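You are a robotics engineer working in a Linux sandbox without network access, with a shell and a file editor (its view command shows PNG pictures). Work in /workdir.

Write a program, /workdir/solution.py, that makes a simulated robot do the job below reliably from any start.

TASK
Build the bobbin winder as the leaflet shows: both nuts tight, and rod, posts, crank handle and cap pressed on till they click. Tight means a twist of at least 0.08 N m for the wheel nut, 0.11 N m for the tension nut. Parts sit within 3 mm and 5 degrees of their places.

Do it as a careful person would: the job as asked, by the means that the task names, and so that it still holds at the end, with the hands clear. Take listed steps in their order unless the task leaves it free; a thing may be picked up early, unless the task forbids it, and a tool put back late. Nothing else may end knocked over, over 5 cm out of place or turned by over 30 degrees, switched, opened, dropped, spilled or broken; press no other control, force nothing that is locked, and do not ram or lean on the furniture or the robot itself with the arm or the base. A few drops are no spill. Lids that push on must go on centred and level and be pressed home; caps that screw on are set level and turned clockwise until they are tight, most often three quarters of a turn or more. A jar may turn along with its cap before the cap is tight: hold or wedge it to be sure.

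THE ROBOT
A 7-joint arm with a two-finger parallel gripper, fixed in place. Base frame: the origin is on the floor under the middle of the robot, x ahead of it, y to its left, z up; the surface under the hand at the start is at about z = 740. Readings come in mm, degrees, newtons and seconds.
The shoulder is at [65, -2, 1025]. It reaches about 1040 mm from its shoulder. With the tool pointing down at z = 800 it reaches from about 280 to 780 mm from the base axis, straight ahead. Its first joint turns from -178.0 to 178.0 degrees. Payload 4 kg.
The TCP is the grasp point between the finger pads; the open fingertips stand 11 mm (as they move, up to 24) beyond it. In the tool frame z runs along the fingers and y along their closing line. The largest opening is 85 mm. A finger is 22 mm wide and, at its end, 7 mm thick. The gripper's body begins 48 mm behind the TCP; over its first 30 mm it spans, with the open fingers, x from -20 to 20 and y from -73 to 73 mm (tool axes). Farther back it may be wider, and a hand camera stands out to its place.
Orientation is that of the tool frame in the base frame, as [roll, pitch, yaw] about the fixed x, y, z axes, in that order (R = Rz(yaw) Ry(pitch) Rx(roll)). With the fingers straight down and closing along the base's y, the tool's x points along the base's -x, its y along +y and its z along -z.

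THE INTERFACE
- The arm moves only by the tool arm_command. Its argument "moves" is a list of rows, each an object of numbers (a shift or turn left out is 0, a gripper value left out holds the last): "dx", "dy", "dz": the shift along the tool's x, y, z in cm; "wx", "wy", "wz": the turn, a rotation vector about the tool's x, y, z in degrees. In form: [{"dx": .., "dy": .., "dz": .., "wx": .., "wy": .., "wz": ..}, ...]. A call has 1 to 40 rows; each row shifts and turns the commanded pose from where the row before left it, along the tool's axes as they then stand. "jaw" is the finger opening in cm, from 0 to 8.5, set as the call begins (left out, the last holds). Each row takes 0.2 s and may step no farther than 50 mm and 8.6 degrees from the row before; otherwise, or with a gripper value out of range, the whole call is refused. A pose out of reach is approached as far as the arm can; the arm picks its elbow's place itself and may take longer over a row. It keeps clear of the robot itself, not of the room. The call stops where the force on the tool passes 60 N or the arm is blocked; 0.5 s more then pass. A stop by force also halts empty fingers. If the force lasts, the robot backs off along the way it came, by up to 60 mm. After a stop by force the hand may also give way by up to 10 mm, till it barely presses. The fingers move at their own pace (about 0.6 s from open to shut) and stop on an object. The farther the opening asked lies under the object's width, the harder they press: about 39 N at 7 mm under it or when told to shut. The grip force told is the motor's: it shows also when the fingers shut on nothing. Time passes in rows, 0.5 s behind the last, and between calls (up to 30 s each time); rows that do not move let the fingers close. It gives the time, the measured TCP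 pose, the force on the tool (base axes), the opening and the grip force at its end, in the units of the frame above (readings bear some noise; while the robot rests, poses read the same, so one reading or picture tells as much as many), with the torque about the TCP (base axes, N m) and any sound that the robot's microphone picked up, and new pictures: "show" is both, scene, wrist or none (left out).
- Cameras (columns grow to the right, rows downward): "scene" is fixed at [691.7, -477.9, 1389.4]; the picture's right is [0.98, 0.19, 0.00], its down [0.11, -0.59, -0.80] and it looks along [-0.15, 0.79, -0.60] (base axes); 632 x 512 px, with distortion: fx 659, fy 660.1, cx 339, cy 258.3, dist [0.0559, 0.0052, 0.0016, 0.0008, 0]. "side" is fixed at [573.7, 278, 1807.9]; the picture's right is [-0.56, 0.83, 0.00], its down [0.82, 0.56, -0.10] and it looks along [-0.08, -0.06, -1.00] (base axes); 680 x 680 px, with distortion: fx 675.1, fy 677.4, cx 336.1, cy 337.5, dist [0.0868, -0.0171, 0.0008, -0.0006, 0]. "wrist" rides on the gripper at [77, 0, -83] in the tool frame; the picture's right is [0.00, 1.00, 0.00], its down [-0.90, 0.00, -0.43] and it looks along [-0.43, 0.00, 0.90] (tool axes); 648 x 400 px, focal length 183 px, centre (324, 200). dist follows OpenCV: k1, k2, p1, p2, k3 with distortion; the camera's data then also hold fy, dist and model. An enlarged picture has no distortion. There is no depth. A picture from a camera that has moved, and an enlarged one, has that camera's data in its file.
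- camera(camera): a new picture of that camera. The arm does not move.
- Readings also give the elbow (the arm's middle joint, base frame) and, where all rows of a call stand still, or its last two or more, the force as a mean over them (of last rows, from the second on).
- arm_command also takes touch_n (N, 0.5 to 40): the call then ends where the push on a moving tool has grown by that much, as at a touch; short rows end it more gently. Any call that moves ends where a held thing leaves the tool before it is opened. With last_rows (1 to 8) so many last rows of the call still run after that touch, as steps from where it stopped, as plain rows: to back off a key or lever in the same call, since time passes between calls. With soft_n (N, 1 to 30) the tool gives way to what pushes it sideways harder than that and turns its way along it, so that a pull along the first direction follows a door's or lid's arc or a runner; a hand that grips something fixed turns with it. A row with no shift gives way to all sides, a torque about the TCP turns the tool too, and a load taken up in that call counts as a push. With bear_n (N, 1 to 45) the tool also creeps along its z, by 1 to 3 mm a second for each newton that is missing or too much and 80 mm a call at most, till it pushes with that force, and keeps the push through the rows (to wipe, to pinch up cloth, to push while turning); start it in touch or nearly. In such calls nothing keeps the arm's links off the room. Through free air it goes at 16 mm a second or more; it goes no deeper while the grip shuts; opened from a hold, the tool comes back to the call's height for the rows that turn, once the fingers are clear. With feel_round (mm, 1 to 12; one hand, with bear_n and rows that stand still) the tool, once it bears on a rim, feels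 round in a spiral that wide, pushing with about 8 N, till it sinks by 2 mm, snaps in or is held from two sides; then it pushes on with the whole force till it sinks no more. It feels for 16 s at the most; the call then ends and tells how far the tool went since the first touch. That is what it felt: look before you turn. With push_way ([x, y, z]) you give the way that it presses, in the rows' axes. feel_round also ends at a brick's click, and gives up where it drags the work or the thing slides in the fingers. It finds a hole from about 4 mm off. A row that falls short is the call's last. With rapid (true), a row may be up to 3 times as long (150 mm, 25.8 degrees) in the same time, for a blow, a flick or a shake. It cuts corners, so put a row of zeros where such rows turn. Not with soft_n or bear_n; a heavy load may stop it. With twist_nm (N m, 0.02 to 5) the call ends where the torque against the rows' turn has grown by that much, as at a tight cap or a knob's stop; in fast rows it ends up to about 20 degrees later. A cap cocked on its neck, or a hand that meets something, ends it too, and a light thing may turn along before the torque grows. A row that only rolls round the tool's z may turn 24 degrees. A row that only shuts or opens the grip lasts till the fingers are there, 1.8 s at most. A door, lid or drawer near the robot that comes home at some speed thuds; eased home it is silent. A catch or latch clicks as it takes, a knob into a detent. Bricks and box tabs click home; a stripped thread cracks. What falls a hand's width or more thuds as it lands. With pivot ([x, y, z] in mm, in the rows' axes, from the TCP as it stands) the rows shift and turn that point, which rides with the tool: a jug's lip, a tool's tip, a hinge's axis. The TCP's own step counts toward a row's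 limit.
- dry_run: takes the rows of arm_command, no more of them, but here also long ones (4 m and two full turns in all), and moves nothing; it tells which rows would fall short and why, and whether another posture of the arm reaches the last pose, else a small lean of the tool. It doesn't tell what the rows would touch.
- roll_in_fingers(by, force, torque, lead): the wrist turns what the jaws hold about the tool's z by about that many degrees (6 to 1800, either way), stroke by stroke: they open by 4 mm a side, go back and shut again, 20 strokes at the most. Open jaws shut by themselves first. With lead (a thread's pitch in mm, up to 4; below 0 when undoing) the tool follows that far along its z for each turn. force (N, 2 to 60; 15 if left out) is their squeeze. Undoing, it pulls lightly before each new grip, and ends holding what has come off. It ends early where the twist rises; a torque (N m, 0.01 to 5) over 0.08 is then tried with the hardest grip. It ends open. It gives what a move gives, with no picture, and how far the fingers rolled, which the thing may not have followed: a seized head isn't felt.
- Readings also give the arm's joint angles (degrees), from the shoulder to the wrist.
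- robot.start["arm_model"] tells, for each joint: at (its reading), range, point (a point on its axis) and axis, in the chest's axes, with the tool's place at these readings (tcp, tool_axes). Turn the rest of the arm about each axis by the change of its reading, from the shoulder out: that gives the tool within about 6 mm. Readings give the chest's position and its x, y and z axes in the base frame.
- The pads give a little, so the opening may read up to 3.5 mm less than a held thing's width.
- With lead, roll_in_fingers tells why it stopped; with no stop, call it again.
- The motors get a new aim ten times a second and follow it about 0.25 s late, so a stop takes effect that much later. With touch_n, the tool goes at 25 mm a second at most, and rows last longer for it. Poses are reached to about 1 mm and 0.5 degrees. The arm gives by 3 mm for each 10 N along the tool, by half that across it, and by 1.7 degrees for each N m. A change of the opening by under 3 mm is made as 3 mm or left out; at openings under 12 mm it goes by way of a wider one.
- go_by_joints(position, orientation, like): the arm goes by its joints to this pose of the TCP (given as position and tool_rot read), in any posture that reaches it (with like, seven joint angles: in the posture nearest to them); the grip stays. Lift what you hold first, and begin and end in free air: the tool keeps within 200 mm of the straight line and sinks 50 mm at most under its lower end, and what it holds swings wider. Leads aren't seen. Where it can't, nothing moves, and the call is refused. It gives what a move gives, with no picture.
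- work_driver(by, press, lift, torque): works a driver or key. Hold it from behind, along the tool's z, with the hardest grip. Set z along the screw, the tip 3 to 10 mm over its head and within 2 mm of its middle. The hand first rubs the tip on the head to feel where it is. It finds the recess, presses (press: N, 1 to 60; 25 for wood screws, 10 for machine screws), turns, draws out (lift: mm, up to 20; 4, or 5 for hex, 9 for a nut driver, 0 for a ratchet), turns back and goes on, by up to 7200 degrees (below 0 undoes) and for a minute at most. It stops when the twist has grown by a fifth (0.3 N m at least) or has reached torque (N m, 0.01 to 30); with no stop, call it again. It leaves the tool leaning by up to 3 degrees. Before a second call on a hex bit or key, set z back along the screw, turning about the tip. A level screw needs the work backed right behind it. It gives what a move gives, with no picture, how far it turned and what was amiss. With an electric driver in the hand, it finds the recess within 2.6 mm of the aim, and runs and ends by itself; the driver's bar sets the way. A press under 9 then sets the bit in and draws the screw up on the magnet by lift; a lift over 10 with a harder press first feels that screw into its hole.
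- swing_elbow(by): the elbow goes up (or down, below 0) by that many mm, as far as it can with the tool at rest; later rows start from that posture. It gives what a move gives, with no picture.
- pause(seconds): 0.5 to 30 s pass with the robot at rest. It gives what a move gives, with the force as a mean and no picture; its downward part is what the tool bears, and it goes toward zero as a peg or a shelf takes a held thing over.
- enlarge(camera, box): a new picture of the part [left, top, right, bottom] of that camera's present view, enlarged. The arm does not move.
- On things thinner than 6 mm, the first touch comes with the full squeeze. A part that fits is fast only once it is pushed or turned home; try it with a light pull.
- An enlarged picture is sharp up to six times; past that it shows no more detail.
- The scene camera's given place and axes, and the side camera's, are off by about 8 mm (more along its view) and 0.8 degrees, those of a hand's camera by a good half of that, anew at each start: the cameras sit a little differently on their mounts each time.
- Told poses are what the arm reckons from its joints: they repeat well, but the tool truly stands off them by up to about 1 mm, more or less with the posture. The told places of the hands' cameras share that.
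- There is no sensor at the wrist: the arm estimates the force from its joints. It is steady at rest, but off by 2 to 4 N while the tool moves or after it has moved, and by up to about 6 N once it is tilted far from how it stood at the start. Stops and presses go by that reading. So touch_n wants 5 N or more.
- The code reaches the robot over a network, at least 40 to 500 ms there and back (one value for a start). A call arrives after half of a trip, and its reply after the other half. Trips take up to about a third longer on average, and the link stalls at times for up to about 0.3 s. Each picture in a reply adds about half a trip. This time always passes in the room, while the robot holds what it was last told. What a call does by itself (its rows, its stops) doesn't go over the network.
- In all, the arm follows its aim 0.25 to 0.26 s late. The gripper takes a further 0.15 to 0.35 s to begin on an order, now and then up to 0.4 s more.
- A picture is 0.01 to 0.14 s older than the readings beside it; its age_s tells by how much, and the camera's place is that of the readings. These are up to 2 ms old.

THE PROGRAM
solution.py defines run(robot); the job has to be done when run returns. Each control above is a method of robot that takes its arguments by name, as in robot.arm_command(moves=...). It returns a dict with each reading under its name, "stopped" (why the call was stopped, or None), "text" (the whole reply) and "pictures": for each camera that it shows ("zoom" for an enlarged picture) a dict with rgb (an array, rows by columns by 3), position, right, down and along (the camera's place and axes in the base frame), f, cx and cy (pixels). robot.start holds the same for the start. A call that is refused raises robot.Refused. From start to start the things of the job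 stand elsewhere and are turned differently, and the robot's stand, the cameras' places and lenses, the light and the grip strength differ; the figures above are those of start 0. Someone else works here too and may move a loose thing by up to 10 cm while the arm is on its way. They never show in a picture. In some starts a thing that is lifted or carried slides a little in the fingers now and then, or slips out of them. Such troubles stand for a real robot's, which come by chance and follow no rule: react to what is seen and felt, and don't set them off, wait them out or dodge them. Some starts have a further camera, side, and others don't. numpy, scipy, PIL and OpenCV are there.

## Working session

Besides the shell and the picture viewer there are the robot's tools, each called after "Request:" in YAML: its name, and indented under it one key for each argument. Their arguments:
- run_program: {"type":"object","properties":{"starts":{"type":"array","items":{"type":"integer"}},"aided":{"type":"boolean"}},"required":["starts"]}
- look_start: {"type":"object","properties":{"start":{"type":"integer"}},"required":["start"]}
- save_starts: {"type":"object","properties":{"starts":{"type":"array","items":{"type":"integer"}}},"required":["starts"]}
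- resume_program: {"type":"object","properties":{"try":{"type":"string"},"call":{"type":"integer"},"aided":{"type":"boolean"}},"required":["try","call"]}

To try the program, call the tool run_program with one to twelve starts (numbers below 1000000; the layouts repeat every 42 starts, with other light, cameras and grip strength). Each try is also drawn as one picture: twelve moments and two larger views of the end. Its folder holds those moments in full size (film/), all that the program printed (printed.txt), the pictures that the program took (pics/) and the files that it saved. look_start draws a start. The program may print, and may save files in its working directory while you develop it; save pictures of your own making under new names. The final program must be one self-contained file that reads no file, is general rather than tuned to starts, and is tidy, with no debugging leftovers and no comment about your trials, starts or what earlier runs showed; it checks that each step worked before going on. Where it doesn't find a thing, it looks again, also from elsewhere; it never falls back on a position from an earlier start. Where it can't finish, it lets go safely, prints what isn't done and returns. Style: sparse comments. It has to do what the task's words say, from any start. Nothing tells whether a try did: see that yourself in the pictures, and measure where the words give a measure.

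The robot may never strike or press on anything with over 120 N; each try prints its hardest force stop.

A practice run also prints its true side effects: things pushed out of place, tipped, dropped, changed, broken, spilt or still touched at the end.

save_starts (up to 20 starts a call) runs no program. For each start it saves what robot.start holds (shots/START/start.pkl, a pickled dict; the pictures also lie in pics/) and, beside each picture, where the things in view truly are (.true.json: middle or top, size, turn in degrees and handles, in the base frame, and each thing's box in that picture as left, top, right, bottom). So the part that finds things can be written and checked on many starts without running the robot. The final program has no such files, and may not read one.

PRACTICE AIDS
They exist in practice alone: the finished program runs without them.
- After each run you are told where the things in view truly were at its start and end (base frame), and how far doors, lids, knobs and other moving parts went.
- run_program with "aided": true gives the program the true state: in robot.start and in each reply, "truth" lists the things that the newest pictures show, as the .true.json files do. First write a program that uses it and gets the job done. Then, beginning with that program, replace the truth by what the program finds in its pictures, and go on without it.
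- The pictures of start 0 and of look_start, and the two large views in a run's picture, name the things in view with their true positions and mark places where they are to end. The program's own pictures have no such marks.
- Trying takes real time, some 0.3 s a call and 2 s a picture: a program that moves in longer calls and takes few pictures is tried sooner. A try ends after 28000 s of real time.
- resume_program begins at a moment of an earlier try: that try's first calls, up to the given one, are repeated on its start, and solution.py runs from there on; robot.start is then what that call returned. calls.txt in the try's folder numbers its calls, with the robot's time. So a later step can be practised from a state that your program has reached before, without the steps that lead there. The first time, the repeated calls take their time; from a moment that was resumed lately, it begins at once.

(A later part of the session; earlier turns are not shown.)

```bash
cd /workdir && cat src/62_finder.py src/65_planner.py src/68_steps.py src/70_pilot.py
```

```text
# ---------------------------------------------------------------- finding the parts

CELL = 2.0
LIKELY = 0.26  # agreement from which a part counts as seen
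TINTS = {"bare": (0, 0), "grey": (-0.03, 0.13), "yellow": (0.2, -0.5), "red": (0.75, -0.35),
         "blue": (-0.35, 0.6), "green": (-0.42, 0.17)}  # redness and blueness beside the table's


def colours(rgb):
    """Redness, blueness and lightness, as logarithms."""
    return np.log(rgb + np.float32(10)) @ np.float32([[1, -0.5, 0.3], [-1, -0.5, 0.4], [0, 1, 0.3]])


def oddness(room, views, ground):
    """How unlike the bare surface each ground point looks from most sides; over 1 is telling."""
    levels, layers = ground[..., 2], []
    for view in views:
        seen = view.shows(ground.reshape(-1, 3) + 0.3 * Z, room.screens()).reshape(levels.shape)
        colour = colours(sample(view.rgb, view.project(ground))) / np.float32([0.05, 0.05, 0.4])
        odd = np.full(levels.shape, np.nan, np.float32)
        for level in np.unique(levels):
            here = ndimage.binary_erosion(seen & (levels == level))
            if here.sum() < 500:
                continue
            plain = np.median(colour[here], axis=0)
            for tolerance in (6, 3, 1.5):
                weight = here / (1 + (norm(colour - plain, axis=2) / tolerance) ** 4)
                sums = np.dstack([colour * weight[..., None], weight])
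                sums = cv2.blur(cv2.blur(sums, (31, 31)), (31, 31))
                plain = (sums[..., :3] + 0.02 * plain) / (sums[..., 3:] + 0.02)
            miss = norm(colour - plain, axis=2)[here]
            odd[here] = miss / (0.9 + 1.8 * np.median(miss))
        layers.append(odd)
    layers = np.sort(layers, axis=0)
    middle = np.maximum(np.isfinite(layers).sum(0) - 1, 0) // 2
    return np.nan_to_num(np.take_along_axis(layers, middle[None], 0)[0])


def blobs(room, views):
    """Groups of ground points where something may lie."""
    ground = room.ground(CELL)
    odd = oddness(room, views, ground) > 1
    odd = ndimage.binary_opening(ndimage.binary_closing(odd, iterations=2) | odd, np.ones((3, 3)))
    odd, groups = ndimage.binary_dilation(odd), []
    for level in np.unique(ground[..., 2]):
        labels, count = ndimage.label(odd & (ground[..., 2] == level))
        groups += [ground[labels == k + 1] for k in range(count)]
    return groups


def colours_at(views, points):
    return np.vstack([colours(sample(view.rgb, view.project(points)[None])[0])[view.shows(points)]
                      for view in views])


def tint_share(shape, found):
    """Share of these colours, told beside the table's, that suit the shape."""
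    nearest = norm(found[:, None, :2] - list(TINTS.values()), axis=2).argmin(1)
    return np.array([name in shape.tint for name in TINTS])[nearest].sum() / (len(found) + 1)


def mouth_evidence(shape, pose, views):
    """Above 0 where the open end looks dark in its middle and the shut end does not."""
    total = 0.0
    for (z, sign), view in itertools.product(((0, 1), (shape.height, -1)), views):
        rings = [carry(pose, circle(r, z, 12)[0]) for r in (1.5, 5.7)]
        facing = -sign * pose[:3, 2] @ unit(view.eye - rings[0][0])
        if facing > 0.25 and view.shows(np.vstack(rings)).all():
            inner, outer = (np.median(colours_at([view], ring)[:, 2]) for ring in rings)
            total += sign * facing * np.clip((outer - inner) / 0.2 - 1, -1, 2)
    return total


class Guess(Thing):
    """A thing with the evidence for it."""

    def __init__(self, shape, pose, views, white):
        super().__init__(shape, pose)
        traces = [Trace(shape, pose, view) for view in views]
        play = grid([0, -1, 1], [0, -1, 1])[:, None]
        support = sum((t.support(0.002 * t.view.focal * play) * (1 - 0.08 * norm(play[:, 0], axis=1))).max()
                      for t in traces)
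        length = sum(t.lengths.sum() for t in traces)
        share = tint_share(shape, colours_at(views, carry(pose, shape.skin(4) * [0.8, 0.8, 1])) - white)
        support *= np.interp(share, [0.1, 0.45], [0.4, 1])
        self.agreement, self.score = support / (length + 20), (support - CHANCE * length) / len(views)
        if shape in (HANDLE, CAP):
            self.score += 15 * mouth_evidence(shape, pose, views) / len(views)


def refined(shape, pose, views, white, leeway=0.3):
    if shape is WHEEL:
        pose = max(yawed(pose, span(180, 1.5)),
                   key=lambda p: sum(Trace(CRANK_PIN, p @ frame(CRANK), v).support()[0] for v in views))
    return Guess(shape, fitted(shape, pose, views, [2, 2, leeway, 5]), views, white)


def guess(shape, spots, coarse, fine, white):
    """The likeliest pose of a part that rests on one of these spots."""
    centre = spots.mean(0)
    yaws = np.arange(0, 180, min(15, 200 / shape.reach))
    stances = [(0, [0]), (shape.lying, yaws), (180, [0]), (shape.lying, yaws + 180)]
    poses = [best_pose(shape, [shape.resting(centre, tilt, yaw) for yaw in yaws], coarse, spots - centre, step=2.5)
             for tilt, yaws in stances[:2 if shape.either_way else 4]]
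    return max((refined(shape, pose, fine, white) for pose in poses), key=lambda g: g.score)


def nearest_views(room, views, points):
    views = [view for view in views if view.shows(points, room.screens()).mean() > 0.7]
    return sorted(views, key=lambda view: norm(view.eye - points.mean(0)))[:4]


def racked_parts(room, views, wanted):
    """The parts in the rack's own places; the rack is turned to suit them."""
    options = []
    for rack in (room.rack.pose, room.rack.pose @ HALF_TURN):
        found = []
        for shape, slot in RACK_SLOTS:
            thing = Thing(shape, rack @ frame(slot))
            patches = [view.patch(thing.middle, shape.reach + 10, 2.2, room.screens())
                       for view in nearest_views(room, views, thing.middle[None])]
            if patches and [g.shape for g in found].count(shape) < wanted.count(shape):
                pose = best_pose(shape, [thing.pose], patches, level_shifts(3, 1))
                part = refined(shape, pose, patches, room.white)
                found += [part] * int(part.agreement > LIKELY)
        options.append((rack, found))
    room.rack.pose, found = max(options, key=lambda option: sum(g.score for g in option[1]))
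    return found


def unexplained(spots, solids):
    return spots[np.min([solid.distance(spots + 6 * Z) for solid in solids], 0) > 5.5]


def find_parts(room, views, groups, wanted):
    """Of the wanted shapes, those on these groups of spots, where the room holds nothing yet."""
    known, sites = room.solids(room.table), []
    for spots in sorted(groups, key=len, reverse=True):
        while True:
            spots = unexplained(spots, known)
            near = len(spots) >= 20 and nearest_views(room, views, spots + 8 * Z)
            if not near:
                break
            centre = spots.mean(0) + 8 * Z
            radius = norm(spots - centre, axis=1).max() + 45
            coarse, fine = ([view.patch(centre, radius, scale, known) for view in near] for scale in (1, 2.2))
            tints = colours_at(fine, spots + 4 * Z) - room.white
            site = {}
            for shape in sorted(dict.fromkeys(wanted), key=lambda shape: -shape.radius):
                if tint_share(shape, tints) * len(spots) * CELL ** 2 > 0.5 * shape.radius ** 2:
                    site[shape] = guess(shape, spots, coarse, fine, room.white)
                    if shape.radius > 15 and site[shape].agreement > 0.45:
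                        break
            best = max(site.values(), key=lambda g: g.score, default=None)
            if not best or best.agreement < LIKELY:
                break
            sites.append({shape: g for shape, g in site.items()
                          if g.agreement > LIKELY and norm((g.middle - best.middle)[:2]) < 12})
            known += best.solids()
    scores = np.array([[site[shape].score if shape in site else 0 for site in sites] for shape in wanted])
    return [sites[k][wanted[i]] for i, k in zip(*linear_sum_assignment(-scores)) if scores[i, k] > 0]
# ---------------------------------------------------------------- choosing a grasp

PITCHES = [0, 12, 24, 31, 37, 45, 53, 66, 78, 90, 102, 114, 127, 135, 143, 156, 168]
SPINS = frame(rotation=turn(Z, np.arange(0, 360, 7.5)))
Grips = namedtuple("Grips", "poses costs width")  # tool poses in a part's frame, all turned alike
Station = namedtuple("Station", "cost pose opening")
Plan = namedtuple("Plan", "cost width take leave goal drop")


@functools.lru_cache(maxsize=None)
def grips_of(shape):
    """Ways to hold a part: across its axis at many pitches, and by its two ends."""
    radius, low, high = shape.grip
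    line = np.linspace(low, high, 30)
    wider = np.array([z for r, a, b in shape.bulk if r > radius + 0.3 for z in np.linspace(a, b, 10)])
    families = []
    for pitch in {*PITCHES, *(-p for p in PITCHES), 180}:
        axes = turn(Y, pitch) @ pointing_down(0)
        across = span(12, 2)
        if 30 < abs(pitch) < 150:
            deepest = radius - 1.7 - PAD_HALF * abs(axes[0, 0])
            across = np.sign(pitch) * (np.array([-8, -5, -3, -1, 0, 1, 2, 4, 7]) - deepest)
        tips = grid(across, [0], np.arange(low - 6, high + 6, max(1.0, (high - low) / 16)))

        def depth(heights):
            x, _, z = np.moveaxis((heights[:, None] * Z - tips[:, None]) @ axes, -1, 0)
            side = PAD_HALF - np.abs(x)
            return np.min([side, -z, z + PAD_LENGTH - 4, 0.7 * (side - z) - 1], axis=0)

        contact = np.clip((depth(line) - 1) / 4, 0, 1).mean(1) * (high - low)
        good = (contact >= min(0.8 * (high - low), 2.2)) & (depth(wider) < -1.9).all(1)
        costs = 1.5 * np.exp(-contact / min(high - low, 8)) + 0.04 * (PAD_HALF - depth(line).max(1))
        poses = frame(tips - axes[:, 2] * tip_reach(2 * radius), axes)
        families.append(Grips(poses[good], costs[good], 2 * radius))
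    if shape.height < 72:
        tips = grid(np.arange(2.2, max(5.5, min(15, shape.radius - 1))), span(7, 1.75), [shape.height / 2])
        poses = frame(tips - X * tip_reach(shape.height), np.column_stack([Y, Z, X]))
        families.append(Grips(poses, 1.2 + 0.08 * np.abs(tips[:, 1]) + 2 / tips[:, 0], shape.height))
    return [family for family in families if len(family.costs)]


def awkwardness(poses):
    """Cost of the arm's posture and the hand's tilt."""
    tilt, cant = angle(poses[..., :3, 2], -Z), np.abs(angle(poses[..., :3, 1], Z) - 90)
    return np.where((tilt < 57) & (cant < 17), 1.5 * strain(poses) + tilt / 45 + cant / 12, np.inf)


def finger_room(poses, opening, solids):
    """Least distance of the fingers from the solids, for many poses at once."""
    tip, h = tip_reach(opening), opening / 2
    points = np.vstack([grid(span(11, 5.5), [h, h + 7], [tip]), grid([-11, 11], [h, h + 7], tip - np.array([8, 16])),
                        grid(span(9, 4.5), [h + 13.5], [tip - 5]), grid([-9, 9], [h + 13.5], [tip - 15])])
    points = np.vstack([points, points * [1, -1, 1]]) @ np.swapaxes(poses[:, :3, :3], 1, 2) + poses[:, None, :3, 3]
    room = np.full(len(poses), 9.0)
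    for solid in solids:
        room = np.minimum(room, solid.distance(points.reshape(-1, 3)).reshape(len(poses), -1).min(1))
    return room


class Site:
    """A pose of a part at which the hand is to take or leave it."""

    def __init__(self, thing, solids, cost=0.0, drop=0.0):
        self.thing, self.cost, self.drop = thing, cost + drop / 6, drop
        self.pose = shifted(thing.pose, Z * drop)
        self.solids = thing.shape.solids(self.pose) + solids
        self.near = [s for s in self.solids if s.distance(thing.middle[None])[0] < thing.shape.reach + 30]

    def spin_costs(self, grips):
        return self.cost + awkwardness(self.pose @ SPINS @ grips.poses[grips.costs.argmin()])

    def stations(self, grips):
        """Costs by grip and way, the tool's poses, and the ways' openings."""
        spins = np.flatnonzero(np.isfinite(self.spin_costs(grips)))
        poses = self.pose @ SPINS[spins] @ grips.poses[:, None]
        flat, costs, openings = poses.reshape(-1, 4, 4), [], grips.width + np.array([11.0, 5.0])
        unease = self.cost + awkwardness(flat).reshape(poses.shape[:2])
        for opening in openings:
            cost = np.full(len(flat), np.inf)
            free = finger_room(flat, opening, self.near) > 1.45
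            if free.any():
                beside = finger_room(shifted(flat[free], 3.5 * Z), opening, self.near)
                cost[free] = np.maximum(0, 5 - beside) ** 2 / 8
            costs.append(cost.reshape(poses.shape[:2]) + unease)
        return np.hstack(costs), np.hstack([poses, poses]), openings.repeat(len(spins))

    def lets_in(self, pose, opening):
        way = shifted(pose, np.array([0, 12, 30])[:, None] * Z)
        return np.isfinite(strain(way)).all() and Body(opening).gap(way, self.solids, 1.3) >= 1.3


def plan_move(sources, targets, limit=np.inf):
    """The cheapest grasp, if under the limit, that takes a part from a source to a target."""
    options, best, tables = [], None, {}
    for number, grips in enumerate(grips_of(sources[0].thing.shape)):
        least = {site: site.spin_costs(grips).min() for site in sources + targets}
        options += [(least[a] + least[b] + grips.costs.min(), number, grips, (a, b))
                    for a in sources for b in targets]
    for bound, number, grips, ends in sorted(options, key=lambda option: option[0]):
        if bound >= limit - 0.15:
            break
        for site in ends:
            if (site, number) not in tables:
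                tables[site, number] = site.stations(grips)
        for _ in range(40):
            total = grips.costs + sum(tables[site, number][0].min(1) for site in ends)
            k, stations = total.argmin(), []
            if total[k] >= limit:
                break
            for site in ends:
                costs, poses, openings = tables[site, number]
                way = costs[k].argmin()
                if site.lets_in(poses[k, way], openings[way]):
                    stations.append(Station(costs[k, way], poses[k, way], openings[way]))
                else:
                    costs[poses[:, way, 2, 3] < poses[k, way, 2, 3] + 1.5, way] = np.inf
            if len(stations) == 2:
                limit, best = total[k], Plan(total[k], grips.width, *stations, ends[1].thing, ends[1].drop)
    return best


def free_spots(room, thing, count=3):
    """Bare places on the table, in easy reach and with room round them."""
    ground = room.ground(15).reshape(-1, 3)
    ground = ground[ground[:, 2] == room.table.place[2]]
    clear = np.min([room.table.inset(ground)]
                   + [s.distance(ground + 8 * Z) for s in room.solids(room.table, thing)], axis=0)
    costs = (np.maximum(0, thing.shape.reach + 50 - clear) ** 2 / 400 + norm(ground - thing.middle, axis=1) / 600
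             + (np.maximum(0, np.abs(norm((ground - SHOULDER)[:, :2], axis=1) - 480) - 60) / 100) ** 2)
    costs[clear < thing.shape.reach + 12] = np.inf
    spots = []
    while len(spots) < count and np.isfinite(costs).any():
        spots.append(ground[costs.argmin()])
        costs[norm(ground - spots[-1], axis=1) < 70] = np.inf
    return spots


def stopovers(room, thing):
    """Sets of sites to put a part down at for a better grasp, the most helpful first."""
    shape, solids, spots = thing.shape, room.solids(thing), free_spots(room, thing)
    stances = [[(0, 0)], [(shape.lying, yaw) for yaw in (0, 90, 180, 270)], [(180, 0)]]
    if shape in (GUIDE, ROD, RED_POST):
        stances = stances[1:2]
    for some in stances:
        yield [Site(Thing(shape, shape.resting(spot, tilt, yaw + bearing(outward(spot)))), solids, 0.3 * k, drop)
               for k, spot in enumerate(spots) for tilt, yaw in some for drop in (0, 3)[:1 + (tilt == 0)]]


def plan_part(room, thing, goal, most_drop, moved):
    """The next move that brings a part to its goal, or nearer to it."""
    solids = room.solids(thing)
    ends = [thing, thing.reversed()] if thing.shape.either_way else [thing]
    sources = [Site(end, solids) for end in ends]
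    direct = plan_move(sources, [Site(goal, solids, 0, drop) for drop in (0, 3, 6, 10, 16) if drop <= most_drop])
    for sites in stopovers(room, thing):
        if direct and (moved or direct.cost < 4.5):
            break
        staged = plan_move(sources, sites, direct.cost - 3 if direct else np.inf)
        if staged or direct:
            return staged or direct
    return direct
# ---------------------------------------------------------------- the leaflet's steps

# A part ends at a height over a place on the base, and first meets its pin or hole a rise above that.
Step = namedtuple("Step", "shape at height rise finish", defaults=[None])
STEPS = [
    Step(COLLAR, AXLE_AT, 0, 48.5), Step(COLLAR, SPINDLE_AT, 0, 29.6),
    Step(WHEEL, AXLE_AT, 10, 38.5), Step(SPINDLE, SPINDLE_AT, 10, 19.6),
    Step(WHEEL_NUT, AXLE_AT, 37.5, 11, "screw"), Step(HANDLE, CRANK * LEVEL, CRANK[2], 14, "press"),
    Step(DISC, STUD_AT, 7.5, 39.1), Step(DISC, STUD_AT, 12.3, 34.3),
    Step(SPRING, STUD_AT, 17.3, 29.3),
    Step(TENSION_NUT, STUD_AT, 33.5, 13.1, "screw"),
    Step(GUIDE, GUIDE_AT, -12, 12, "press"), Step(RED_POST, RED_POST_AT, -12, 12, "press"),
    Step(ROD, ROD_AT, -12, 12, "press"),
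    Step(SEAT, ROD_AT, 6, 78),
    Step(SPOOL, ROD_AT, 15, 69),
    Step(CAP, ROD_AT, 73, 11, "press"),
    Step(BOBBIN, PEGS_AT[0], 0, 12), Step(BOBBIN, PEGS_AT[1], 0, 12), Step(BOBBIN, SPINDLE_AT, 46, 12)]
SHORT_OF_HOME = {None: 0.0, "press": 1.5, "screw": 6.0}  # where a part comes to rest by itself


def home_of(step, room):
    carrier = next(t for t in room.built if t.shape is WHEEL) if step.shape is HANDLE else room.base
    return Thing(step.shape, carrier.pose @ frame(step.at + Z * step.height))
# ---------------------------------------------------------------- moving about

class Pilot:
    """Takes the hand, and what it holds, round everything in the room."""

    def __init__(self, robot):
        self.arm, self.room = Arm(robot), Room()
        self.held = None  # a Thing whose pose is in the tool frame

    def raised(self, pose, body, height):
        rise = self.room.table.place[2] + height - body.lowest(pose)
        return within_reach(shifted(pose, Z * max(0, rise)))

    def travel(self, target, opening=None):
        arm, solids = self.arm, self.room.solids()
        if not self.held and self.twisted():
            self.untwist()
        now = Body(arm.opening, self.held)
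        then = now if opening is None else Body(opening)
        heights = [75, 100, 125, 170, 230, 300][0 if self.held else 2:]
        if norm((target - arm.aim)[:2, 3]) < 130:
            heights = [0, 30, 60] + heights
        for height, bow in sorted(itertools.product(heights, (0, 70, 150)), key=lambda o: o[0] + o[1] / 3):
            a, b = self.raised(arm.aim, now, height), self.raised(target, then, height)
            way = sweep(a, b, bow, 12, 3)
            if all(body.gap(way, solids, 9) >= 9 for body in {now, then}):
                break
        jaw = {} if opening is None else {"jaw": opening / 10}
        if norm(a - arm.aim) > 1:
            arm.glide(between(arm.aim, a))
        arm.glide(sweep(arm.aim, b, bow), **jaw)
        if norm(b - target) > 0.2:
            arm.glide(between(arm.aim, target))

    def twisted(self):
        joints = self.arm.joints
        off = joints - posture(self.arm.aim)
        return abs(joints[2]) > 45 or abs(joints[4]) > 140 or not abs(off[4] + off[6]) < 90

    def untwist(self):
        """Goes up and back to an easy posture."""
        arm = self.arm
        body = Body(arm.opening, self.held)
        for height in (125, 330):
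            arm.line(self.raised(arm.aim, body, height))
        place = SHOULDER * LEVEL + 380 * outward(arm.aim[:3, 3]) + Z * arm.aim[2, 3]
        if not arm.go_by_joints(frame(place, leaning(place, 0, 0))):
            raise Setback("the arm could not get back to an easy posture")

    def viewpoint(self, point, size, earlier=(), end_on=None, but=()):
        """A free pose that shows the point from close by, and from elsewhere than earlier views."""
        roll, lean, distance, ahead = grid(span(150, 15), [-25, -12, 0, 12, 22, 32, 42],
                                           [38, 70, 105, 150, 210], [0, 45]).T
        turns = leaning(point, roll, lean)
        poses = frame(point + turns[..., 0] * ahead[:, None] - turns[..., 2] * (size + distance)[:, None],
                      turns)
        eyes = (poses @ LENS)[:, :3, 3]
        rolled = np.abs((posture(poses) - np.nan_to_num(posture(self.arm.aim)))[:, [4, 6]].sum(1))
        cost = strain(poses) + np.abs(lean) / 30 + distance / 110 + ahead / 200 + rolled / 400
        for view in earlier:
            cost += np.maximum(0, 36 - angle(eyes - point, view.eye - point)) / 15
        if end_on is not None:
            cost += 5 * np.maximum(0, 0.7 - np.abs(unit(eyes - point) @ end_on))
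        solids, screens, body = self.room.solids(), self.room.solids(*but), Body(WIDE_OPEN)
        marks = point + 0.5 * size * np.array([Z, X, -X, Y, -Y])
        for k in np.argsort(cost)[:np.isfinite(cost).sum()]:
            if body.gap(poses[k], solids, 14) >= 14 and not hidden(screens, eyes[k], marks).any():
                return poses[k]
        raise Setback("no free place to look from")
```

```bash
cd /workdir && cat src/75_survey.py src/80_handling.py src/90_job.py
```

```text
# ---------------------------------------------------------------- looking about

class Scout(Pilot):
    """Finds things with the hand's camera."""

    def find_layout(self):
        arm = self.arm
        eye = camera_pose(arm.robot.start["pictures"]["scene"])
        centre = eye[:3, 3] + eye[:3, 2] * (TABLE_HEIGHT - eye[2, 3]) / eye[2, 2]
        high = TABLE_HEIGHT + 410
        arm.shift(Z * (high - arm.aim[2, 3]), jaw=WIDE_OPEN / 10)
        views = []
        for aside in (0, -25, 25):
            place = SHOULDER * LEVEL + 340 * turn(Z, aside) @ outward(centre) + Z * high
            arm.go_by_joints(frame(place, leaning(place, 0, 25)))
            views.append(arm.picture())
            for roll in (-110, 110):
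                arm.follow(sweep(arm.aim, frame(place, leaning(place, roll, 5))))
                views.append(arm.picture())
            self.room = rough_layout(views, centre)
            if self.fit_mount(views, [5, 4, 3, 2, 2], 0.01) > 0.2:
                return
        raise Setback("the base is not to be seen")

    def fit_mount(self, views, reaches, leeway):
        """Fits the base and the camera's seat on the hand together."""
        base = self.room.base
        x = fit_edges(BASE, views, slid(base.pose), [5, 5, leeway, 2, 3, 3, 5, 0.5, 0.5, 0.5], reaches,
                      mounting=lambda x: twist(x[4:]))
        self.arm.mount = self.arm.mount @ twist(x[4:])
        base.pose = max((slid(base.pose)(x), slid(base.pose)(x) @ HALF_TURN),
                        key=lambda pose: agreement(BASE, pose, views))
        return agreement(BASE, base.pose, views)

    def calibrate(self):
        arm, room, wide, close = self.arm, self.room, [], []
        for roll, height, lean in ((125, 130, 0), (60, 210, 0), (0, 120, 20), (0, 120, -12),
                                   (-60, 120, 0), (-125, 190, 0)):
            place = room.base.place + Z * height
            poses = within_reach(shifted(frame(place, leaning(place, roll, lean)),
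                                         np.arange(0, 200, 20)[:, None] * (Z / 2 - outward(place))))
            self.travel(max(poses, key=lambda pose: Body(WIDE_OPEN).gap(pose, room.solids(), 35)), WIDE_OPEN)
            wide.append(arm.picture())
            close += [arm.look(carry(room.base.pose, X * x), 80) for x in (-80, 80)]
        mount = arm.mount
        self.fit_mount(wide, [8, 6, 4, 3, 2], 1)
        for view in close:
            view.pose = view.pose @ inv(mount) @ arm.mount
        self.fit_mount(close, [4, 3], 1)
        if self.fit_mount(close, [3, 2, 2], 1) < 0.25:
            raise Setback("the base does not look as the leaflet shows it")
        for slab, under in ((room.table, BASE.thickness), (room.rack, BASE.thickness - RACK.thickness)):
            slab.pose = shifted(slab.pose, Z * (room.base.place[2] - under - slab.place[2]))

    def panoramas(self, marks, count, height):
        """Sharp pictures from high up that together show each mark from several sides."""
        arm, room, offers = self.arm, self.room, []
        solids, screens, body = room.solids(), room.screens(), Body(WIDE_OPEN)
        for x, y, roll in grid(span(400, 100), np.arange(-350, 200, 100), span(120, 60)):
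            eye = carry(room.table.pose, (x, y, height))
            turned = leaning(eye, roll, np.interp(norm((eye - SHOULDER)[:2]), [300, 750], [5, 25]))
            pose = within_reach(frame(eye - turned @ LENS[:3, 3], turned))
            if strain(pose) < 0.5 and body.gap(pose, solids, 40) >= 40:
                view = arm.blank(pose)
                offers.append((pose, view.shows(marks, screens) * (angle(view.eye - marks, Z) < 50)
                               * unit(view.eye - marks)[:, 2]))
        chosen, wanted = [], np.ones(len(marks))
        while offers and len(chosen) < count:
            pose, shown = max(offers, key=lambda offer: offer[1] @ wanted)
            chosen.append((pose, shown))
            wanted *= 1 - 0.7 * shown
            offers = [o for o in offers if norm(((o[0] - pose) @ LENS)[:3, 3]) > 130]
        views = []
        for pose, shown in sorted(chosen, key=lambda offer: bearing(offer[0][:3, 3])):
            if shown.any():
                self.travel(pose, WIDE_OPEN)
                views.append(arm.panorama(marks[shown > 0]))
        return views

    def missing(self):
        shapes = list(KIT)
        for thing in self.room.built + self.room.loose:
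            shapes.remove(thing.shape)
        return shapes

    def survey(self, height=380, count=7):
        """Finds every loose part anew."""
        room = self.room
        views = self.panoramas(room.ground(30).reshape(-1, 3) + 8 * Z, count, height)
        small = [view.shrunk(4) for view in views]
        room.fit_furniture(small)
        room.loose = []
        room.loose += racked_parts(room, views, self.missing())
        groups = blobs(room, small)
        room.loose += find_parts(room, views, groups, self.missing())
        for spots in sorted(groups, key=lambda spots: -room.leaflet.solids()[0].distance(spots).min()):
            spots = unexplained(spots, room.solids(room.table))
            if self.missing() and len(spots) >= 20 and np.ptp(spots, axis=0).max() < 130:
                centre = spots.mean(0) + 8 * Z
                with contextlib.suppress(Setback):
                    close = self.close_views(centre, 30, norm(spots - centre, axis=1).max() + 30)
                    room.loose += find_parts(room, close, [spots], self.missing())

    def close_views(self, point, size, radius, end_on=None, but=(), earlier=()):
        views = []
        for side in (end_on, None):
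            self.travel(self.viewpoint(point, size, [*earlier, *views], side, but), WIDE_OPEN)
            views.append(self.arm.look(point, radius))
        return views

    def patches(self, views, thing, radius, but):
        solids = self.room.solids(self.room.table, thing, *but)
        return [[view.patch(thing.middle, radius, scale, solids) for view in views] for scale in (1.5, 4)]

    def inspect(self, thing):
        """Looks closely at a loose part and sets its pose right."""
        room, shape, views = self.room, thing.shape, []
        radius, lies = shape.reach + 16, abs(thing.axis[2]) < 0.5
        for _ in range(2):
            end_on = thing.axis if lies and shape in (HANDLE, CAP) else None
            views += self.close_views(thing.middle, thing.top - thing.middle[2], radius, end_on, [thing], views)
            coarse, fine = self.patches(views, thing, radius, [])
            poses = [thing.pose] + [thing.reversed().pose] * (shape in (HANDLE, CAP, GUIDE) and (lies or shape is CAP))
            poses = [about(thing.middle, turn(Z, yaw)) @ pose for pose in poses for yaw in span(24 * lies, 4)]
            poses = [best_pose(shape, some, coarse, level_shifts(10, 1), step=2)
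                     for some in np.reshape(poses, (-1, 13 if lies else 1, 4, 4))]
            best = max((refined(shape, pose, fine, room.white) for pose in poses), key=lambda g: g.score)
            if best.agreement > LIKELY and (end_on is None or mouth_evidence(shape, best.pose, fine) > 0.4):
                thing.pose = best.pose
                return
        raise Setback(f"the {shape.name} is not where it was")
# ---------------------------------------------------------------- handling parts

class Handler(Scout):
    """Takes parts up, sets them down and fits them."""

    def lower(self, pose, step, touch):
        """Goes to the pose unless the hand meets something; tells how far above it the hand stays."""
        arm = self.arm
        before = arm.force
        for _ in range(4):
            if arm.line(pose, step, touch_n=touch) or norm(arm.force - before) > 0.6 * touch:
                break
        return arm.pose[2, 3] - pose[2, 3]

    def ease(self):
        self.arm.shift(Z * (self.arm.pose[2, 3] - self.arm.aim[2, 3]))

    def rise(self, by):
        self.arm.glide(within_reach(between(self.arm.aim, shifted(self.arm.aim, Z * by), 8)))

    def reach_round(self, thing, pose, opening):
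        """Brings the open fingers down beside a thing."""
        clear = thing.top + 10 - Body(opening).lowest(pose)
        self.travel(within_reach(shifted(pose, Z * clear)), opening)
        if self.lower(pose, 3, 9) > 1.5:
            self.rise(clear)
            raise Setback(f"the fingers met something beside the {thing.shape.name}")

    def take(self, thing, plan):
        arm = self.arm
        self.reach_round(thing, plan.take.pose, plan.take.opening)
        arm.jaw(0)
        if not -4 < arm.opening - plan.width < 1.5:
            found = arm.opening
            arm.jaw(plan.take.opening)
            self.rise(thing.shape.height + 20)
            raise Setback(f"the fingers shut to {found:.1f} mm in place of the {thing.shape.name}")
        self.room.loose.remove(thing)
        planned = inv(plan.leave.pose) @ shifted(plan.goal.pose, Z * plan.drop)
        off = (inv(arm.pose) @ plan.take.pose)[:3, 3]
        self.held, self.width = Thing(thing.shape, shifted(planned, off * [1, 0, 1])), arm.opening
        self.rise(25)

    def holding(self):
        return self.held and self.arm.opening > max(2.0, self.width - 4)

    def let_go(self, opening):
        arm = self.arm
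        thing = Thing(self.held.shape, arm.pose @ self.held.pose)
        arm.jaw(opening)
        self.held = None
        self.rise(thing.top + 12 - Body(opening).lowest(arm.aim))

    def regauge(self):
        """Sees how the held part sits in the fingers now."""
        arm, held, shape = self.arm, self.held, self.held.shape
        if not self.holding():
            raise Setback(f"the {shape.name} has slipped out")
        view = arm.look(carry(arm.pose, held.middle), shape.reach + 10)
        tool, pad = arm.pose, Z * (tip_reach(arm.opening) - 7)
        coarse, fine = ([view.patch(carry(tool, held.middle), shape.reach + 14, scale)] for scale in (2, 5))

        def fit(pose, spread):
            def placing(x):
                return tool @ frame(x[:3]) @ about(pad, turn(Y, x[3])) @ pose
            return Guess(shape, placing(fit_edges(shape, fine, placing, spread, [6, 4, 3, 2])), fine, self.room.white)

        stayed = fit(held.pose, [1, 0.5, 0.03, 0.3])
        rough = best_pose(shape, [tool @ about(pad, turn(Y, a)) @ held.pose for a in span(24, 4)], coarse,
                          grid(span(8, 0.8), [0], span(10, 1)) @ tool[:3, :3].T, step=2, exact=True)
        slipped = fit(inv(tool) @ rough, [1, 0.5, 1, 2])
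        best = slipped if slipped.score > stayed.score + 0.15 * abs(stayed.score) + 8 else stayed
        held.pose = inv(tool) @ best.pose
        return stayed, slipped, fine

    def aim_for(self, goal, like):
        """The tool pose, turned much like the given one, that puts the held part at the goal."""
        axes = swing(like[:3, :3] @ self.held.axis, goal.axis) @ like[:3, :3]
        return frame(goal.place - axes @ self.held.place, axes)

    def set_down(self, plan):
        self.travel(shifted(plan.leave.pose, 16 * Z))
        self.regauge()
        pose = shifted(self.aim_for(plan.goal, plan.leave.pose), Z * plan.drop)
        self.lower(shifted(pose, -0.7 * Z), 1.5, 6)
        self.let_go(plan.leave.opening)
        self.room.loose.append(plan.goal)

    def refit_base(self, point):
        """Sees where the base stands, as told from the hand's present pose."""
        arm, room = self.arm, self.room
        views = [arm.picture(), arm.look(point, 60)]
        solids = room.solids(room.table, room.base)
        if self.held:
            solids += self.held.shape.solids(arm.pose @ self.held.pose)
        pose = fitted(BASE, room.base.pose, views[:1], [2, 2, 0.03, 1], solids)
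        pose = fitted(BASE, pose, views, [1, 1, 0.1, 0.5], solids)
        if agreement(BASE, pose, views, solids) < 0.25:
            raise Setback("the base is not where it was")
        room.move_base(pose)

    def insert(self, step, plan):
        """Lowers the held part on to its pin or into its hole, trying round about if it meets the rim."""
        arm, short = self.arm, SHORT_OF_HOME[step.finish] + plan.drop
        rim = step.rise - short
        self.travel(within_reach(shifted(plan.leave.pose, Z * (rim + 14))))
        rings = [(0, 0), *((1.2, a) for a in (0, 180, 60, 240, 120, 300)), (0, 0),
                 *((2.3, a) for a in range(0, 360, 36))]
        for radius, way in rings:
            self.regauge()
            if radius == 0:
                self.refit_base(home_of(step, self.room).place)
            aside = radius * turn(Z, way) @ unit(plan.leave.pose[:3, 0] * LEVEL)
            pose = shifted(self.aim_for(home_of(step, self.room), plan.leave.pose), aside + Z * short)
            self.lower(shifted(pose, Z * (rim + 3)), 4, 8)
            arm.rest()
            arm.aim = between(arm.aim, arm.pose, count=2)[0]
            left = self.lower(shifted(pose, -Z * (0.7 if step.finish is None else 2.5) * (plan.drop == 0)), 1.2, 7)
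            if left < max(rim - 3.2, 2.0) and not (step.at is AXLE_AT and 9 < rim - left < 14.2):
                break
            arm.line(shifted(pose, Z * (rim + 5)), 5)
        else:
            raise Setback(f"the {step.shape.name} would not go on")
        if left > 2:
            self.lower(pose, 1.2, 12)
        self.ease()
        self.let_go(plan.leave.opening)

    def upright_pose(self, point, opening, but, leans=(0,), rolls=span(120, 15)):
        """The freest easy tool pose with the fingertips at a point."""
        roll, lean = grid(rolls, leans).T
        axes = leaning(point, roll, lean)
        poses = frame(point - axes[..., 2] * tip_reach(opening), axes)
        costs = strain(poses) + strain(shifted(poses, 25 * Z)) + np.abs(lean) / 15 + np.abs(roll) / 500
        body, solids = Body(opening), self.room.solids(*but)
        for k in np.argsort(costs)[:np.isfinite(costs).sum()]:
            if body.gap(poses[k], solids, 3) >= 3:
                return poses[k]
        raise Setback("there is no room for the hand")

    def press(self, thing):
        """Presses on a part's top with shut fingers till it clicks."""
        arm = self.arm
        pose = self.upright_pose(thing.place + thing.axis * thing.shape.height, 0, [thing], span(24, 4))
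        self.travel(shifted(pose, 22 * Z), 0)
        clicks, before = arm.clicks, arm.force
        self.lower(shifted(pose, -3 * Z), 1.5, 6)
        spot = arm.pose[:3, 3]
        while arm.clicks == clicks and (arm.force - before)[2] < 52 and spot[2] - arm.aim[2, 3] < 45:
            if arm.pose[2, 3] < pose[2, 3] - 5:
                break
            if not arm.shift(LEVEL * (spot - arm.pose[:3, 3] + 0.15 * (arm.force - before)) - 2.5 * Z):
                break
        arm.line(shifted(pose, 4 * Z), 4)
        self.rise(20)

    def tighten(self, thing):
        """Rolls a nut down its thread till it stops hard."""
        arm, width = self.arm, 2 * thing.shape.radius
        pose = self.upright_pose(thing.place + 3.5 * Z, width, [thing], rolls=[-45])
        self.reach_round(thing, pose, width + 9)
        rolled, tight = 0.0, False
        while not tight and rolled < 3600:
            for by, torque in ((900, 0.2), (90, 0.3)):
                reply = arm.note(arm.robot.roll_in_fingers(by=by, lead=1, torque=torque))
                rolled += max(reply["fingers rolled"], 100)
                if "twist" not in (arm.stopped or ""):
                    break
                tight = True
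        arm.aim = arm.pose
        self.rise(25)
        return tight

    def turn_crank(self, lever):
        """Turns the wheel by a part on its crank till the crank points along the base."""
        arm, room = self.arm, self.room
        wheel = next(t for t in room.built if t.shape is WHEEL)
        for _ in range(4):
            by = np.clip(wrap(bearing(room.base.pose[:3, 0]) - bearing(wheel.pose[:3, 0])), -110, 110)
            if abs(by) < 2:
                return
            crank, opening = Thing(lever, wheel.pose @ frame(CRANK)), 2 * lever.radius + 6
            over = np.degrees(np.arcsin(3 / CRANK[0])) * np.sign(by)
            arc = np.array([about(wheel.place, turn(Z, a))
                            for a in (*np.linspace(0, by + over, 3 + int(abs(by + over) / 2.5)), by)])
            ways = [arc @ crank.pose @ frame(Z * (5 + tip_reach(opening)), pointing_down(yaw)) for yaw in (0, 180)]
            way = min(ways, key=lambda way: strain(way).max())
            self.reach_round(crank, way[0], opening)
            arm.follow(way[1:], touch_n=12)
            self.rise(lever.height + 10)
            change = about(wheel.place, turn(Z, bearing(arm.pose[:3, 0]) - bearing(way[0, :3, 0])))
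            for thing in room.built:
                if thing.shape in (WHEEL, HANDLE):
                    thing.pose = change @ thing.pose
            self.check(wheel)

    def check(self, thing, rise=0.0):
        """How far above its place a built part is seen; None if it is not seen there."""
        room, shape = self.room, thing.shape
        views = self.close_views(thing.middle, shape.height / 2, shape.reach + 12, but=[room.base, *room.built])
        coarse, fine = self.patches(views, thing, shape.reach + 16, [])
        pose = best_pose(shape, [thing.pose], coarse, grid(span(2, 1), span(2, 1), np.arange(-2, rise + 3)), exact=True)
        seen = refined(shape, pose, fine, room.white, 1)
        if seen.agreement < LIKELY:
            return None
        if shape is WHEEL:
            change = about(thing.place, seen.pose[:3, :3] @ thing.pose[:3, :3].T)
            for part in room.built:
                if part.shape in (WHEEL, HANDLE):
                    part.pose = change @ part.pose
        self.last = seen, fine
        return seen.place[2] - thing.place[2]
# ---------------------------------------------------------------- the job

class Builder(Handler):
    def bring(self, step):
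        room, shape = self.room, step.shape
        home = home_of(step, room)
        goal = Thing(shape, shifted(home.pose, Z * SHORT_OF_HOME[step.finish]))
        things = [thing for thing in room.loose if thing.shape is shape]
        if not things:
            raise Setback(f"no {shape.name} is to be seen")
        thing = min(things, key=lambda thing: norm(thing.place - home.place))
        for moved in range(5):
            self.inspect(thing)
            plan = plan_part(room, thing, goal, (step.rise - SHORT_OF_HOME[step.finish]) / 3, moved)
            if not plan:
                break
            self.take(thing, plan)
            if plan.goal is goal:
                return self.insert(step, plan)
            self.set_down(plan)
            thing = plan.goal
        raise Setback(f"there is no way to take the {shape.name}")

    def do(self, step):
        self.bring(step)
        thing = home_of(step, self.room)
        self.room.built.append(thing)
        high = self.check(thing, step.rise)
        if step.finish == "press":
            self.press(thing)
        if step.finish == "screw":
            self.tighten(Thing(thing.shape, shifted(thing.pose, Z * high)))
        if step.finish:
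            self.check(thing, step.rise)
        if step.shape is WHEEL:
            self.turn_crank(CRANK_PIN)
        if step.shape is HANDLE:
            self.check(self.room.built[2])
            self.turn_crank(HANDLE)
```

```bash
cd /workdir && for f in build wrap log x2 data t10 t11 t7 mont; do echo "## $f"; cat dev/$f.py; done; ls /tmp/*.pkl
```

```text
## build
import glob,sys
def source(): return '\n\n'.join(open(f).read().rstrip()+'\n' for f in sorted(glob.glob('/workdir/src/*.py')))
if __name__=='__main__':
    s=source();open('/workdir/dev/lib.py','w').write(s+open('/workdir/dev/wrap.py').read())
    for f in sys.argv[1:]: s+='\n\n'+open(f).read()
    open('/workdir/solution.py','w').write(s)
## wrap
import pickle,time,sys,os
np.set_printoptions(precision=2,suppress=True,linewidth=200)
def pack(v): return dict(png=cv2.imencode('.png',v.rgb)[1],pose=v.pose,focal=v.focal,centre=v.centre,blinds=[(b.pose,b.half) for b in v.blinds])
def unpack(d): return View(cv2.imdecode(d['png'],1),d['pose'],d['focal'],d['centre'],[Solid(*b) for b in d['blinds']])
SHAPES={s.name:s for s in KIT+[BASE,RACK,TABLE,LEAFLET]}
def pack_room(r): return [[(t.shape.name,t.pose) for t in g] for g in ([r.table,r.base,r.rack,r.leaflet],r.loose,r.built)]+[r.white]
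def unpack_room(d):
    r=Room();(r.table,r.base,r.rack,r.leaflet),r.loose,r.built=[[Thing(SHAPES[n],p) for n,p in g] for g in d[:3]];r.white=d[3] if len(d)>3 else None;return r
## log
import traceback
LOG=[];NPIC=[0];ME=[None]
def log(*a):
    s=' '.join(('%.2f'%x if isinstance(x,(float,np.floating)) else str(x)) for x in a)
    with open('log.txt','a') as f: f.write('%d %.0f %s\n'%(ME[0].arm.robot.n,ME[0].arm.robot.t,s))
def dbg(views,things,tag):
    ims=[]
    for v in views:
        k=300/len(v.rgb);im=cv2.resize(v.rgb[:,:,::-1],(300,300),interpolation=cv2.INTER_CUBIC if k>1 else cv2.INTER_AREA);im=np.clip(im*(210/max(np.percentile(im,97),30)),0,255).astype('uint8')
        for t,c in zip(things,((0,255,0),(0,0,255))):
            for u in Trace(t.shape,t.pose,v,step=float(round(t.shape.reach/6))).pixels: cv2.circle(im,tuple(int(round(((x+.5)*k-.5)*16)) for x in u),10,c,-1,cv2.LINE_AA,4)
        ims.append(im)
    cv2.imwrite('d%04d_%s.jpg'%(ME[0].arm.robot.n,tag),np.hstack(ims))
class Counted:
    def __init__(s,r,n=0): s.r=r;s.n=n;s.t=r.start.get('t',0);s.start=r.start;s.Refused=r.Refused
    def __getattr__(s,k):
        def f(**kw):
            s.n+=1;r=getattr(s.r,k)(**kw);s.t=r.get('t',s.t)
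            h=[l for l in r['text'].split('\n') if l.startswith('heard') or 'out of reach' in l]
            if k=='roll_in_fingers': log('   roll',kw,r.get('fingers rolled'),np.array(r['position']),r['joint angles'][6],r['stopped'],h)
            elif r['stopped'] or h: log('   stop',k,r['stopped'],h,np.array(r.get('ft_force')))
            return r
        return f
def hook(cls,name,after=None,before=None):
    old=getattr(cls,name)
    def f(s,*a,**k):
        b=before(s,*a,**k) if before else None
        r=old(s,*a,**k)
        if after: after(s,r,b,*a,**k)
        return r
    setattr(cls,name,f)
GS=[]
_gi=Guess.__init__
def gi(s,shape,pose,views,*a,**k): _gi(s,shape,pose,views,*a,**k);GS.append((s,views));del GS[:-2]
Guess.__init__=gi
def gbest(shape): return max((g for g in GS if g[0].shape is shape and g[1] is GS[-1][1]),key=lambda g:g[0].score)
_ins=Scout.inspect
def ins(s,t,*a):
    m=t.middle
    try: return _ins(s,t,*a)
    finally:
        if GS and GS[-1][0].shape is t.shape: g,v=gbest(t.shape);log(' inspect',t.shape.name,g.middle.round(),'moved',g.middle-m,'tilt',round(angle(g.axis,Z)),'a',g.agreement);dbg(v,[g],'see')
Scout.inspect=ins
hook(Handler,'take',lambda s,r,b,t,p:log('  took',s.width,s.arm.opening,s.arm.squeeze),lambda s,t,p:log('  plan',p.cost,'tilts',round(angle(p.take.pose[:3,2],-Z)),round(angle(p.leave.pose[:3,2],-Z)),'w',p.width,p.take.opening,p.leave.opening,'drop',p.drop,'held',(inv(p.leave.pose)@p.goal.pose)[:3,3],'q',posture(p.take.pose).round(),posture(p.leave.pose).round()))
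def rg(s,r,b):
    (a,v),(c,_)=GS;T=s.arm.pose;mid=lambda p:carry(p,Z*a.shape.height/2)
    f=lambda g:'%s %.1fdeg s%d a%.2f'%(mid(inv(T)@g.pose)-mid(b),np.degrees(np.cross(b[:3,2],(inv(T)@g.pose)[:3,2])[1]),g.score,g.agreement)
    log('  held',f(a),'|',f(c),'SLID'*int(norm(T@s.held.pose-a.pose)>1e-3));dbg(v,[a,c] if norm(T@s.held.pose-a.pose)>1e-3 else [a],'held')
hook(Handler,'regauge',rg,lambda s:s.held.pose)
hook(Handler,'refit_base',lambda s,r,b,p:log('  base',carry(s.room.base.pose@inv(b),p)-p,'z',s.room.base.place[2]),lambda s,p:s.room.base.pose)
hook(Handler,'lower',lambda s,r,b,p,*a:log('  lower',a,s.arm.pose[:3,3]-p[:3,3],'F',s.arm.force-b),lambda s,*a:s.arm.force)
def ck(s,r,b,t,*a,**k): g,v=gbest(t.shape);log(' check',t.shape.name,r,g.place-t.place,'a',g.agreement,*(['yaw',wrap(bearing(g.pose[:3,0])-bearing(s.room.base.pose[:3,0]))] if t.shape is WHEEL else []));dbg(v,[g],'check')
hook(Handler,'check',ck)
hook(Scout,'survey',lambda s,r,b,*a:log('survey missing',[x.name for x in s.missing()],[(t.shape.name,round(angle(t.axis,Z))) for t in s.room.loose if t.axis[2]<.9],'cpu',time.process_time()))
def state(s,step):
    k=[x is step for x in STEPS].index(True);a=s.arm;log('STEP',k,step.shape.name,'cpu',time.process_time())
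    pickle.dump(dict(room=pack_room(s.room),mount=a.mount,aim=a.aim,k=k,n=a.robot.n),open('state%02d.pkl'%k,'wb'))
hook(Builder,'do',None,state)
## x2
def run(robot):
    s=ME[0]=Builder(Counted(robot))
    try:
        s.find_layout();s.calibrate();s.survey()
        for st in STEPS: s.do(st)
    except Exception: log(traceback.format_exc());print(traceback.format_exc()[-600:])
## data
from lib import *
from mont import mont
import json,glob
STARTS=[0,1,2,3,4,5,7,10,12,16,17,18]
def load(k):
    d=pickle.load(open(sorted(glob.glob(f'/workdir/runs/*_start{k}/survey.pkl'))[-1],'rb'))
    return unpack_room(d['room']),[unpack(v) for v in d['pan']],d
def truth(k):
    t=json.load(open(glob.glob(f'/workdir/shots/{k}/pics/000_s*.true.json')[-1]));return t['things'] if isinstance(t,dict) else t
def draw(sh,T,v,step=1.5,k=1,solids=()):
    im=cv2.resize(v.rgb[:,:,::-1],None,fx=k,fy=k,interpolation=cv2.INTER_CUBIC);im=np.clip(im*(200/np.percentile(im,97)),0,255).astype('uint8')
    if sh:
      for u in Trace(sh,T,v,solids,step=step).pixels: cv2.circle(im,tuple(int(round(((x+.5)*k-.5)*16)) for x in u),10,(0,255,0),-1,cv2.LINE_AA,4)
    return im
def furnished(k):
    room,V,d=load(k);W=[v.shrunk(4) for v in V];f=f'/tmp/room{k}.pkl'
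    if os.path.exists(f): return unpack_room(pickle.load(open(f,'rb'))),V,W
    room.leaflet=find_leaflet(room.table,W);room.fit_furniture(W);pickle.dump(pack_room(room),open(f,'wb'));return room,V,W
## t10
from data import *
for k in map(int,sys.argv[1:]):
    room=unpack_room(pickle.load(open(f'/tmp/found{k}.pkl','rb')));out=[];t0=time.time()
    for st in STEPS:
        home=home_of(st,room);goal=Thing(st.shape,shifted(home.pose,Z*SHORT_OF_HOME[st.finish]))
        th=next((t for t in room.loose if t.shape is st.shape),None);s=st.shape.name.split()[-1]+':';t=time.time();show=False
        for n in range(4 if th else 0):
            p=plan_part(room,th,goal,(st.rise-SHORT_OF_HOME[st.finish])/3,n)
            if not p: s+=' NONE';show=True;break
            s+=' %.1f(%d>%d%s%s)'%(p.cost,angle(p.take.pose[:3,2],-Z).round(),angle(p.leave.pose[:3,2],-Z).round(),' d%d'%p.drop if p.drop else '',' end' if p.width!=2*st.shape.grip[0] else '');show|=p.cost>2.2
            if p.goal is goal: break
            th.pose=p.goal.pose;s+='@%d'%angle(th.axis,Z).round()
        if th: room.loose.remove(th)
        room.built.append(home)
        if show or time.time()-t>4: out.append(s+' %.0fs'%(time.time()-t))
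    print(k,'%.0fs'%(time.time()-t0),' | '.join(out),flush=True)
## t11
from data import *
import lib
from collections import Counter
k=int(sys.argv[1]);room=unpack_room(pickle.load(open(f'/tmp/found{k}.pkl','rb')))
C=Counter()
def li(self,pose,opening):
    way=shifted(pose,np.array([0,12,30])[:,None]*Z);why='ok'
    if not np.isfinite(strain(way)).all(): why='strain'
    else:
      for n,(pts,ex) in enumerate(Body(opening).pieces):
        for s in self.solids:
            if min(s.distance(carry(w,pts)).min() for w in way)-ex<1.3: why='box%d %s'%(n,s.half.round())
    C[(tuple(self.pose[:3,3].astype(int).tolist()),round(angle(pose[:3,2],-Z)*np.sign(pose[2,0])),why)]+=1;return why=='ok'
for st in STEPS:
    home=home_of(st,room);goal=Thing(st.shape,shifted(home.pose,Z*SHORT_OF_HOME[st.finish]))
    th=next((t for t in room.loose if t.shape is st.shape),None)
    if sys.argv[2] in st.shape.name:
        Site.lets_in=li;print(th.middle,th.axis,'rack frame',carry(inv(room.rack.pose),[th.place,th.place+th.axis*th.shape.height]))
        p=plan_part(room,th,goal,(st.rise-SHORT_OF_HOME[st.finish])/3,0);break
    if th: room.loose.remove(th)
    room.built.append(home)
for c in C.items(): print(c)
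## t7
from data import *
for k in map(int,sys.argv[1:]):
    room,V,W=furnished(k);t=time.time();T=truth(k)
    room.loose=racked_parts(room,V,KIT);w=list(KIT)
    for g in room.loose: w.remove(g.shape)
    F=find_parts(room,V,blobs(room,W),w);room.loose+=F
    for g in F: w.remove(g.shape)
    out=[]
    for b in room.loose:
        tr=min(T,key=lambda t:norm(b.middle-t['centre']));d=norm(b.middle-tr['centre']);til=angle(b.axis,Z)
        bad=(b.shape not in(CAP,GUIDE,ROD,RED_POST) or d<12) and (tr['name']!=b.shape.name or d>3 or abs(np.sin(np.radians(til))-np.sin(np.radians(tr['tilt'])))>.3)
        if bad or b.agreement<.33: out.append('%s%s t%d s%d a%.2f'%('!!%s %.0f '%(tr['name'],d) if bad else '',b.shape.name,til,b.score,b.agreement)+(' m%.1f'%mouth_evidence(b.shape,b.pose,nearest_views(room,V,b.middle[None])) if b.shape in(CAP,HANDLE) else ''))
    print(k,'%.0fs'%(time.time()-t),'missing',[s.name for s in w],out,flush=True)
    pickle.dump(pack_room(room),open(f'/tmp/found{k}.pkl','wb'))
## mont
import sys,cv2,numpy as np
def mont(ims,cols,w=648,h=400,out='/workdir/dev/m.png',names=None):
    T=[]
    for k,im in enumerate(ims):
        s=min(w/im.shape[1],h/im.shape[0]);t=np.zeros((h,w,3),np.uint8)
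        i=cv2.resize(im,None,fx=s,fy=s,interpolation=cv2.INTER_AREA if s<1 else cv2.INTER_CUBIC)[:h,:w];t[:i.shape[0],:i.shape[1]]=i
        if names: cv2.putText(t,names[k],(3,14),0,.45,(0,0,0),3);cv2.putText(t,names[k],(3,14),0,.45,(0,255,255),1)
        T.append(t)
    while len(T)%cols:T.append(np.zeros((h,w,3),np.uint8))
    cv2.imwrite(out,np.vstack([np.hstack(T[i:i+cols]) for i in range(0,len(T),cols)]))
if __name__=='__main__':
    c,w,h=map(int,sys.argv[1:4]);fs=sys.argv[4:]
    mont([cv2.imread(f) for f in fs],c,w,h,names=[f.split('/')[-1][:-4] for f in fs])
/tmp/found0.pkl
/tmp/found1.pkl
/tmp/found10.pkl
/tmp/found12.pkl
/tmp/found16.pkl
/tmp/found17.pkl
/tmp/found18.pkl
/tmp/found2.pkl
/tmp/found3.pkl
/tmp/found4.pkl
/tmp/found5.pkl
/tmp/found7.pkl
/tmp/room0.pkl
/tmp/room1.pkl
/tmp/room10.pkl
/tmp/room12.pkl
/tmp/room16.pkl
/tmp/room17.pkl
/tmp/room18.pkl
/tmp/room2.pkl
/tmp/room3.pkl
/tmp/room4.pkl
/tmp/room5.pkl
/tmp/room7.pkl
```

```bash
cd /workdir && python3 dev/build.py dev/wrap.py dev/log.py dev/x2.py && ls runs | tail -5 && ls dev/*.png pics | head -30
```

```text
022_start2
022_start3
022_start4
022_start5
022_start7
dev/leaf.png
dev/m.png
dev/m1.png
dev/m2.png

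pics:
```

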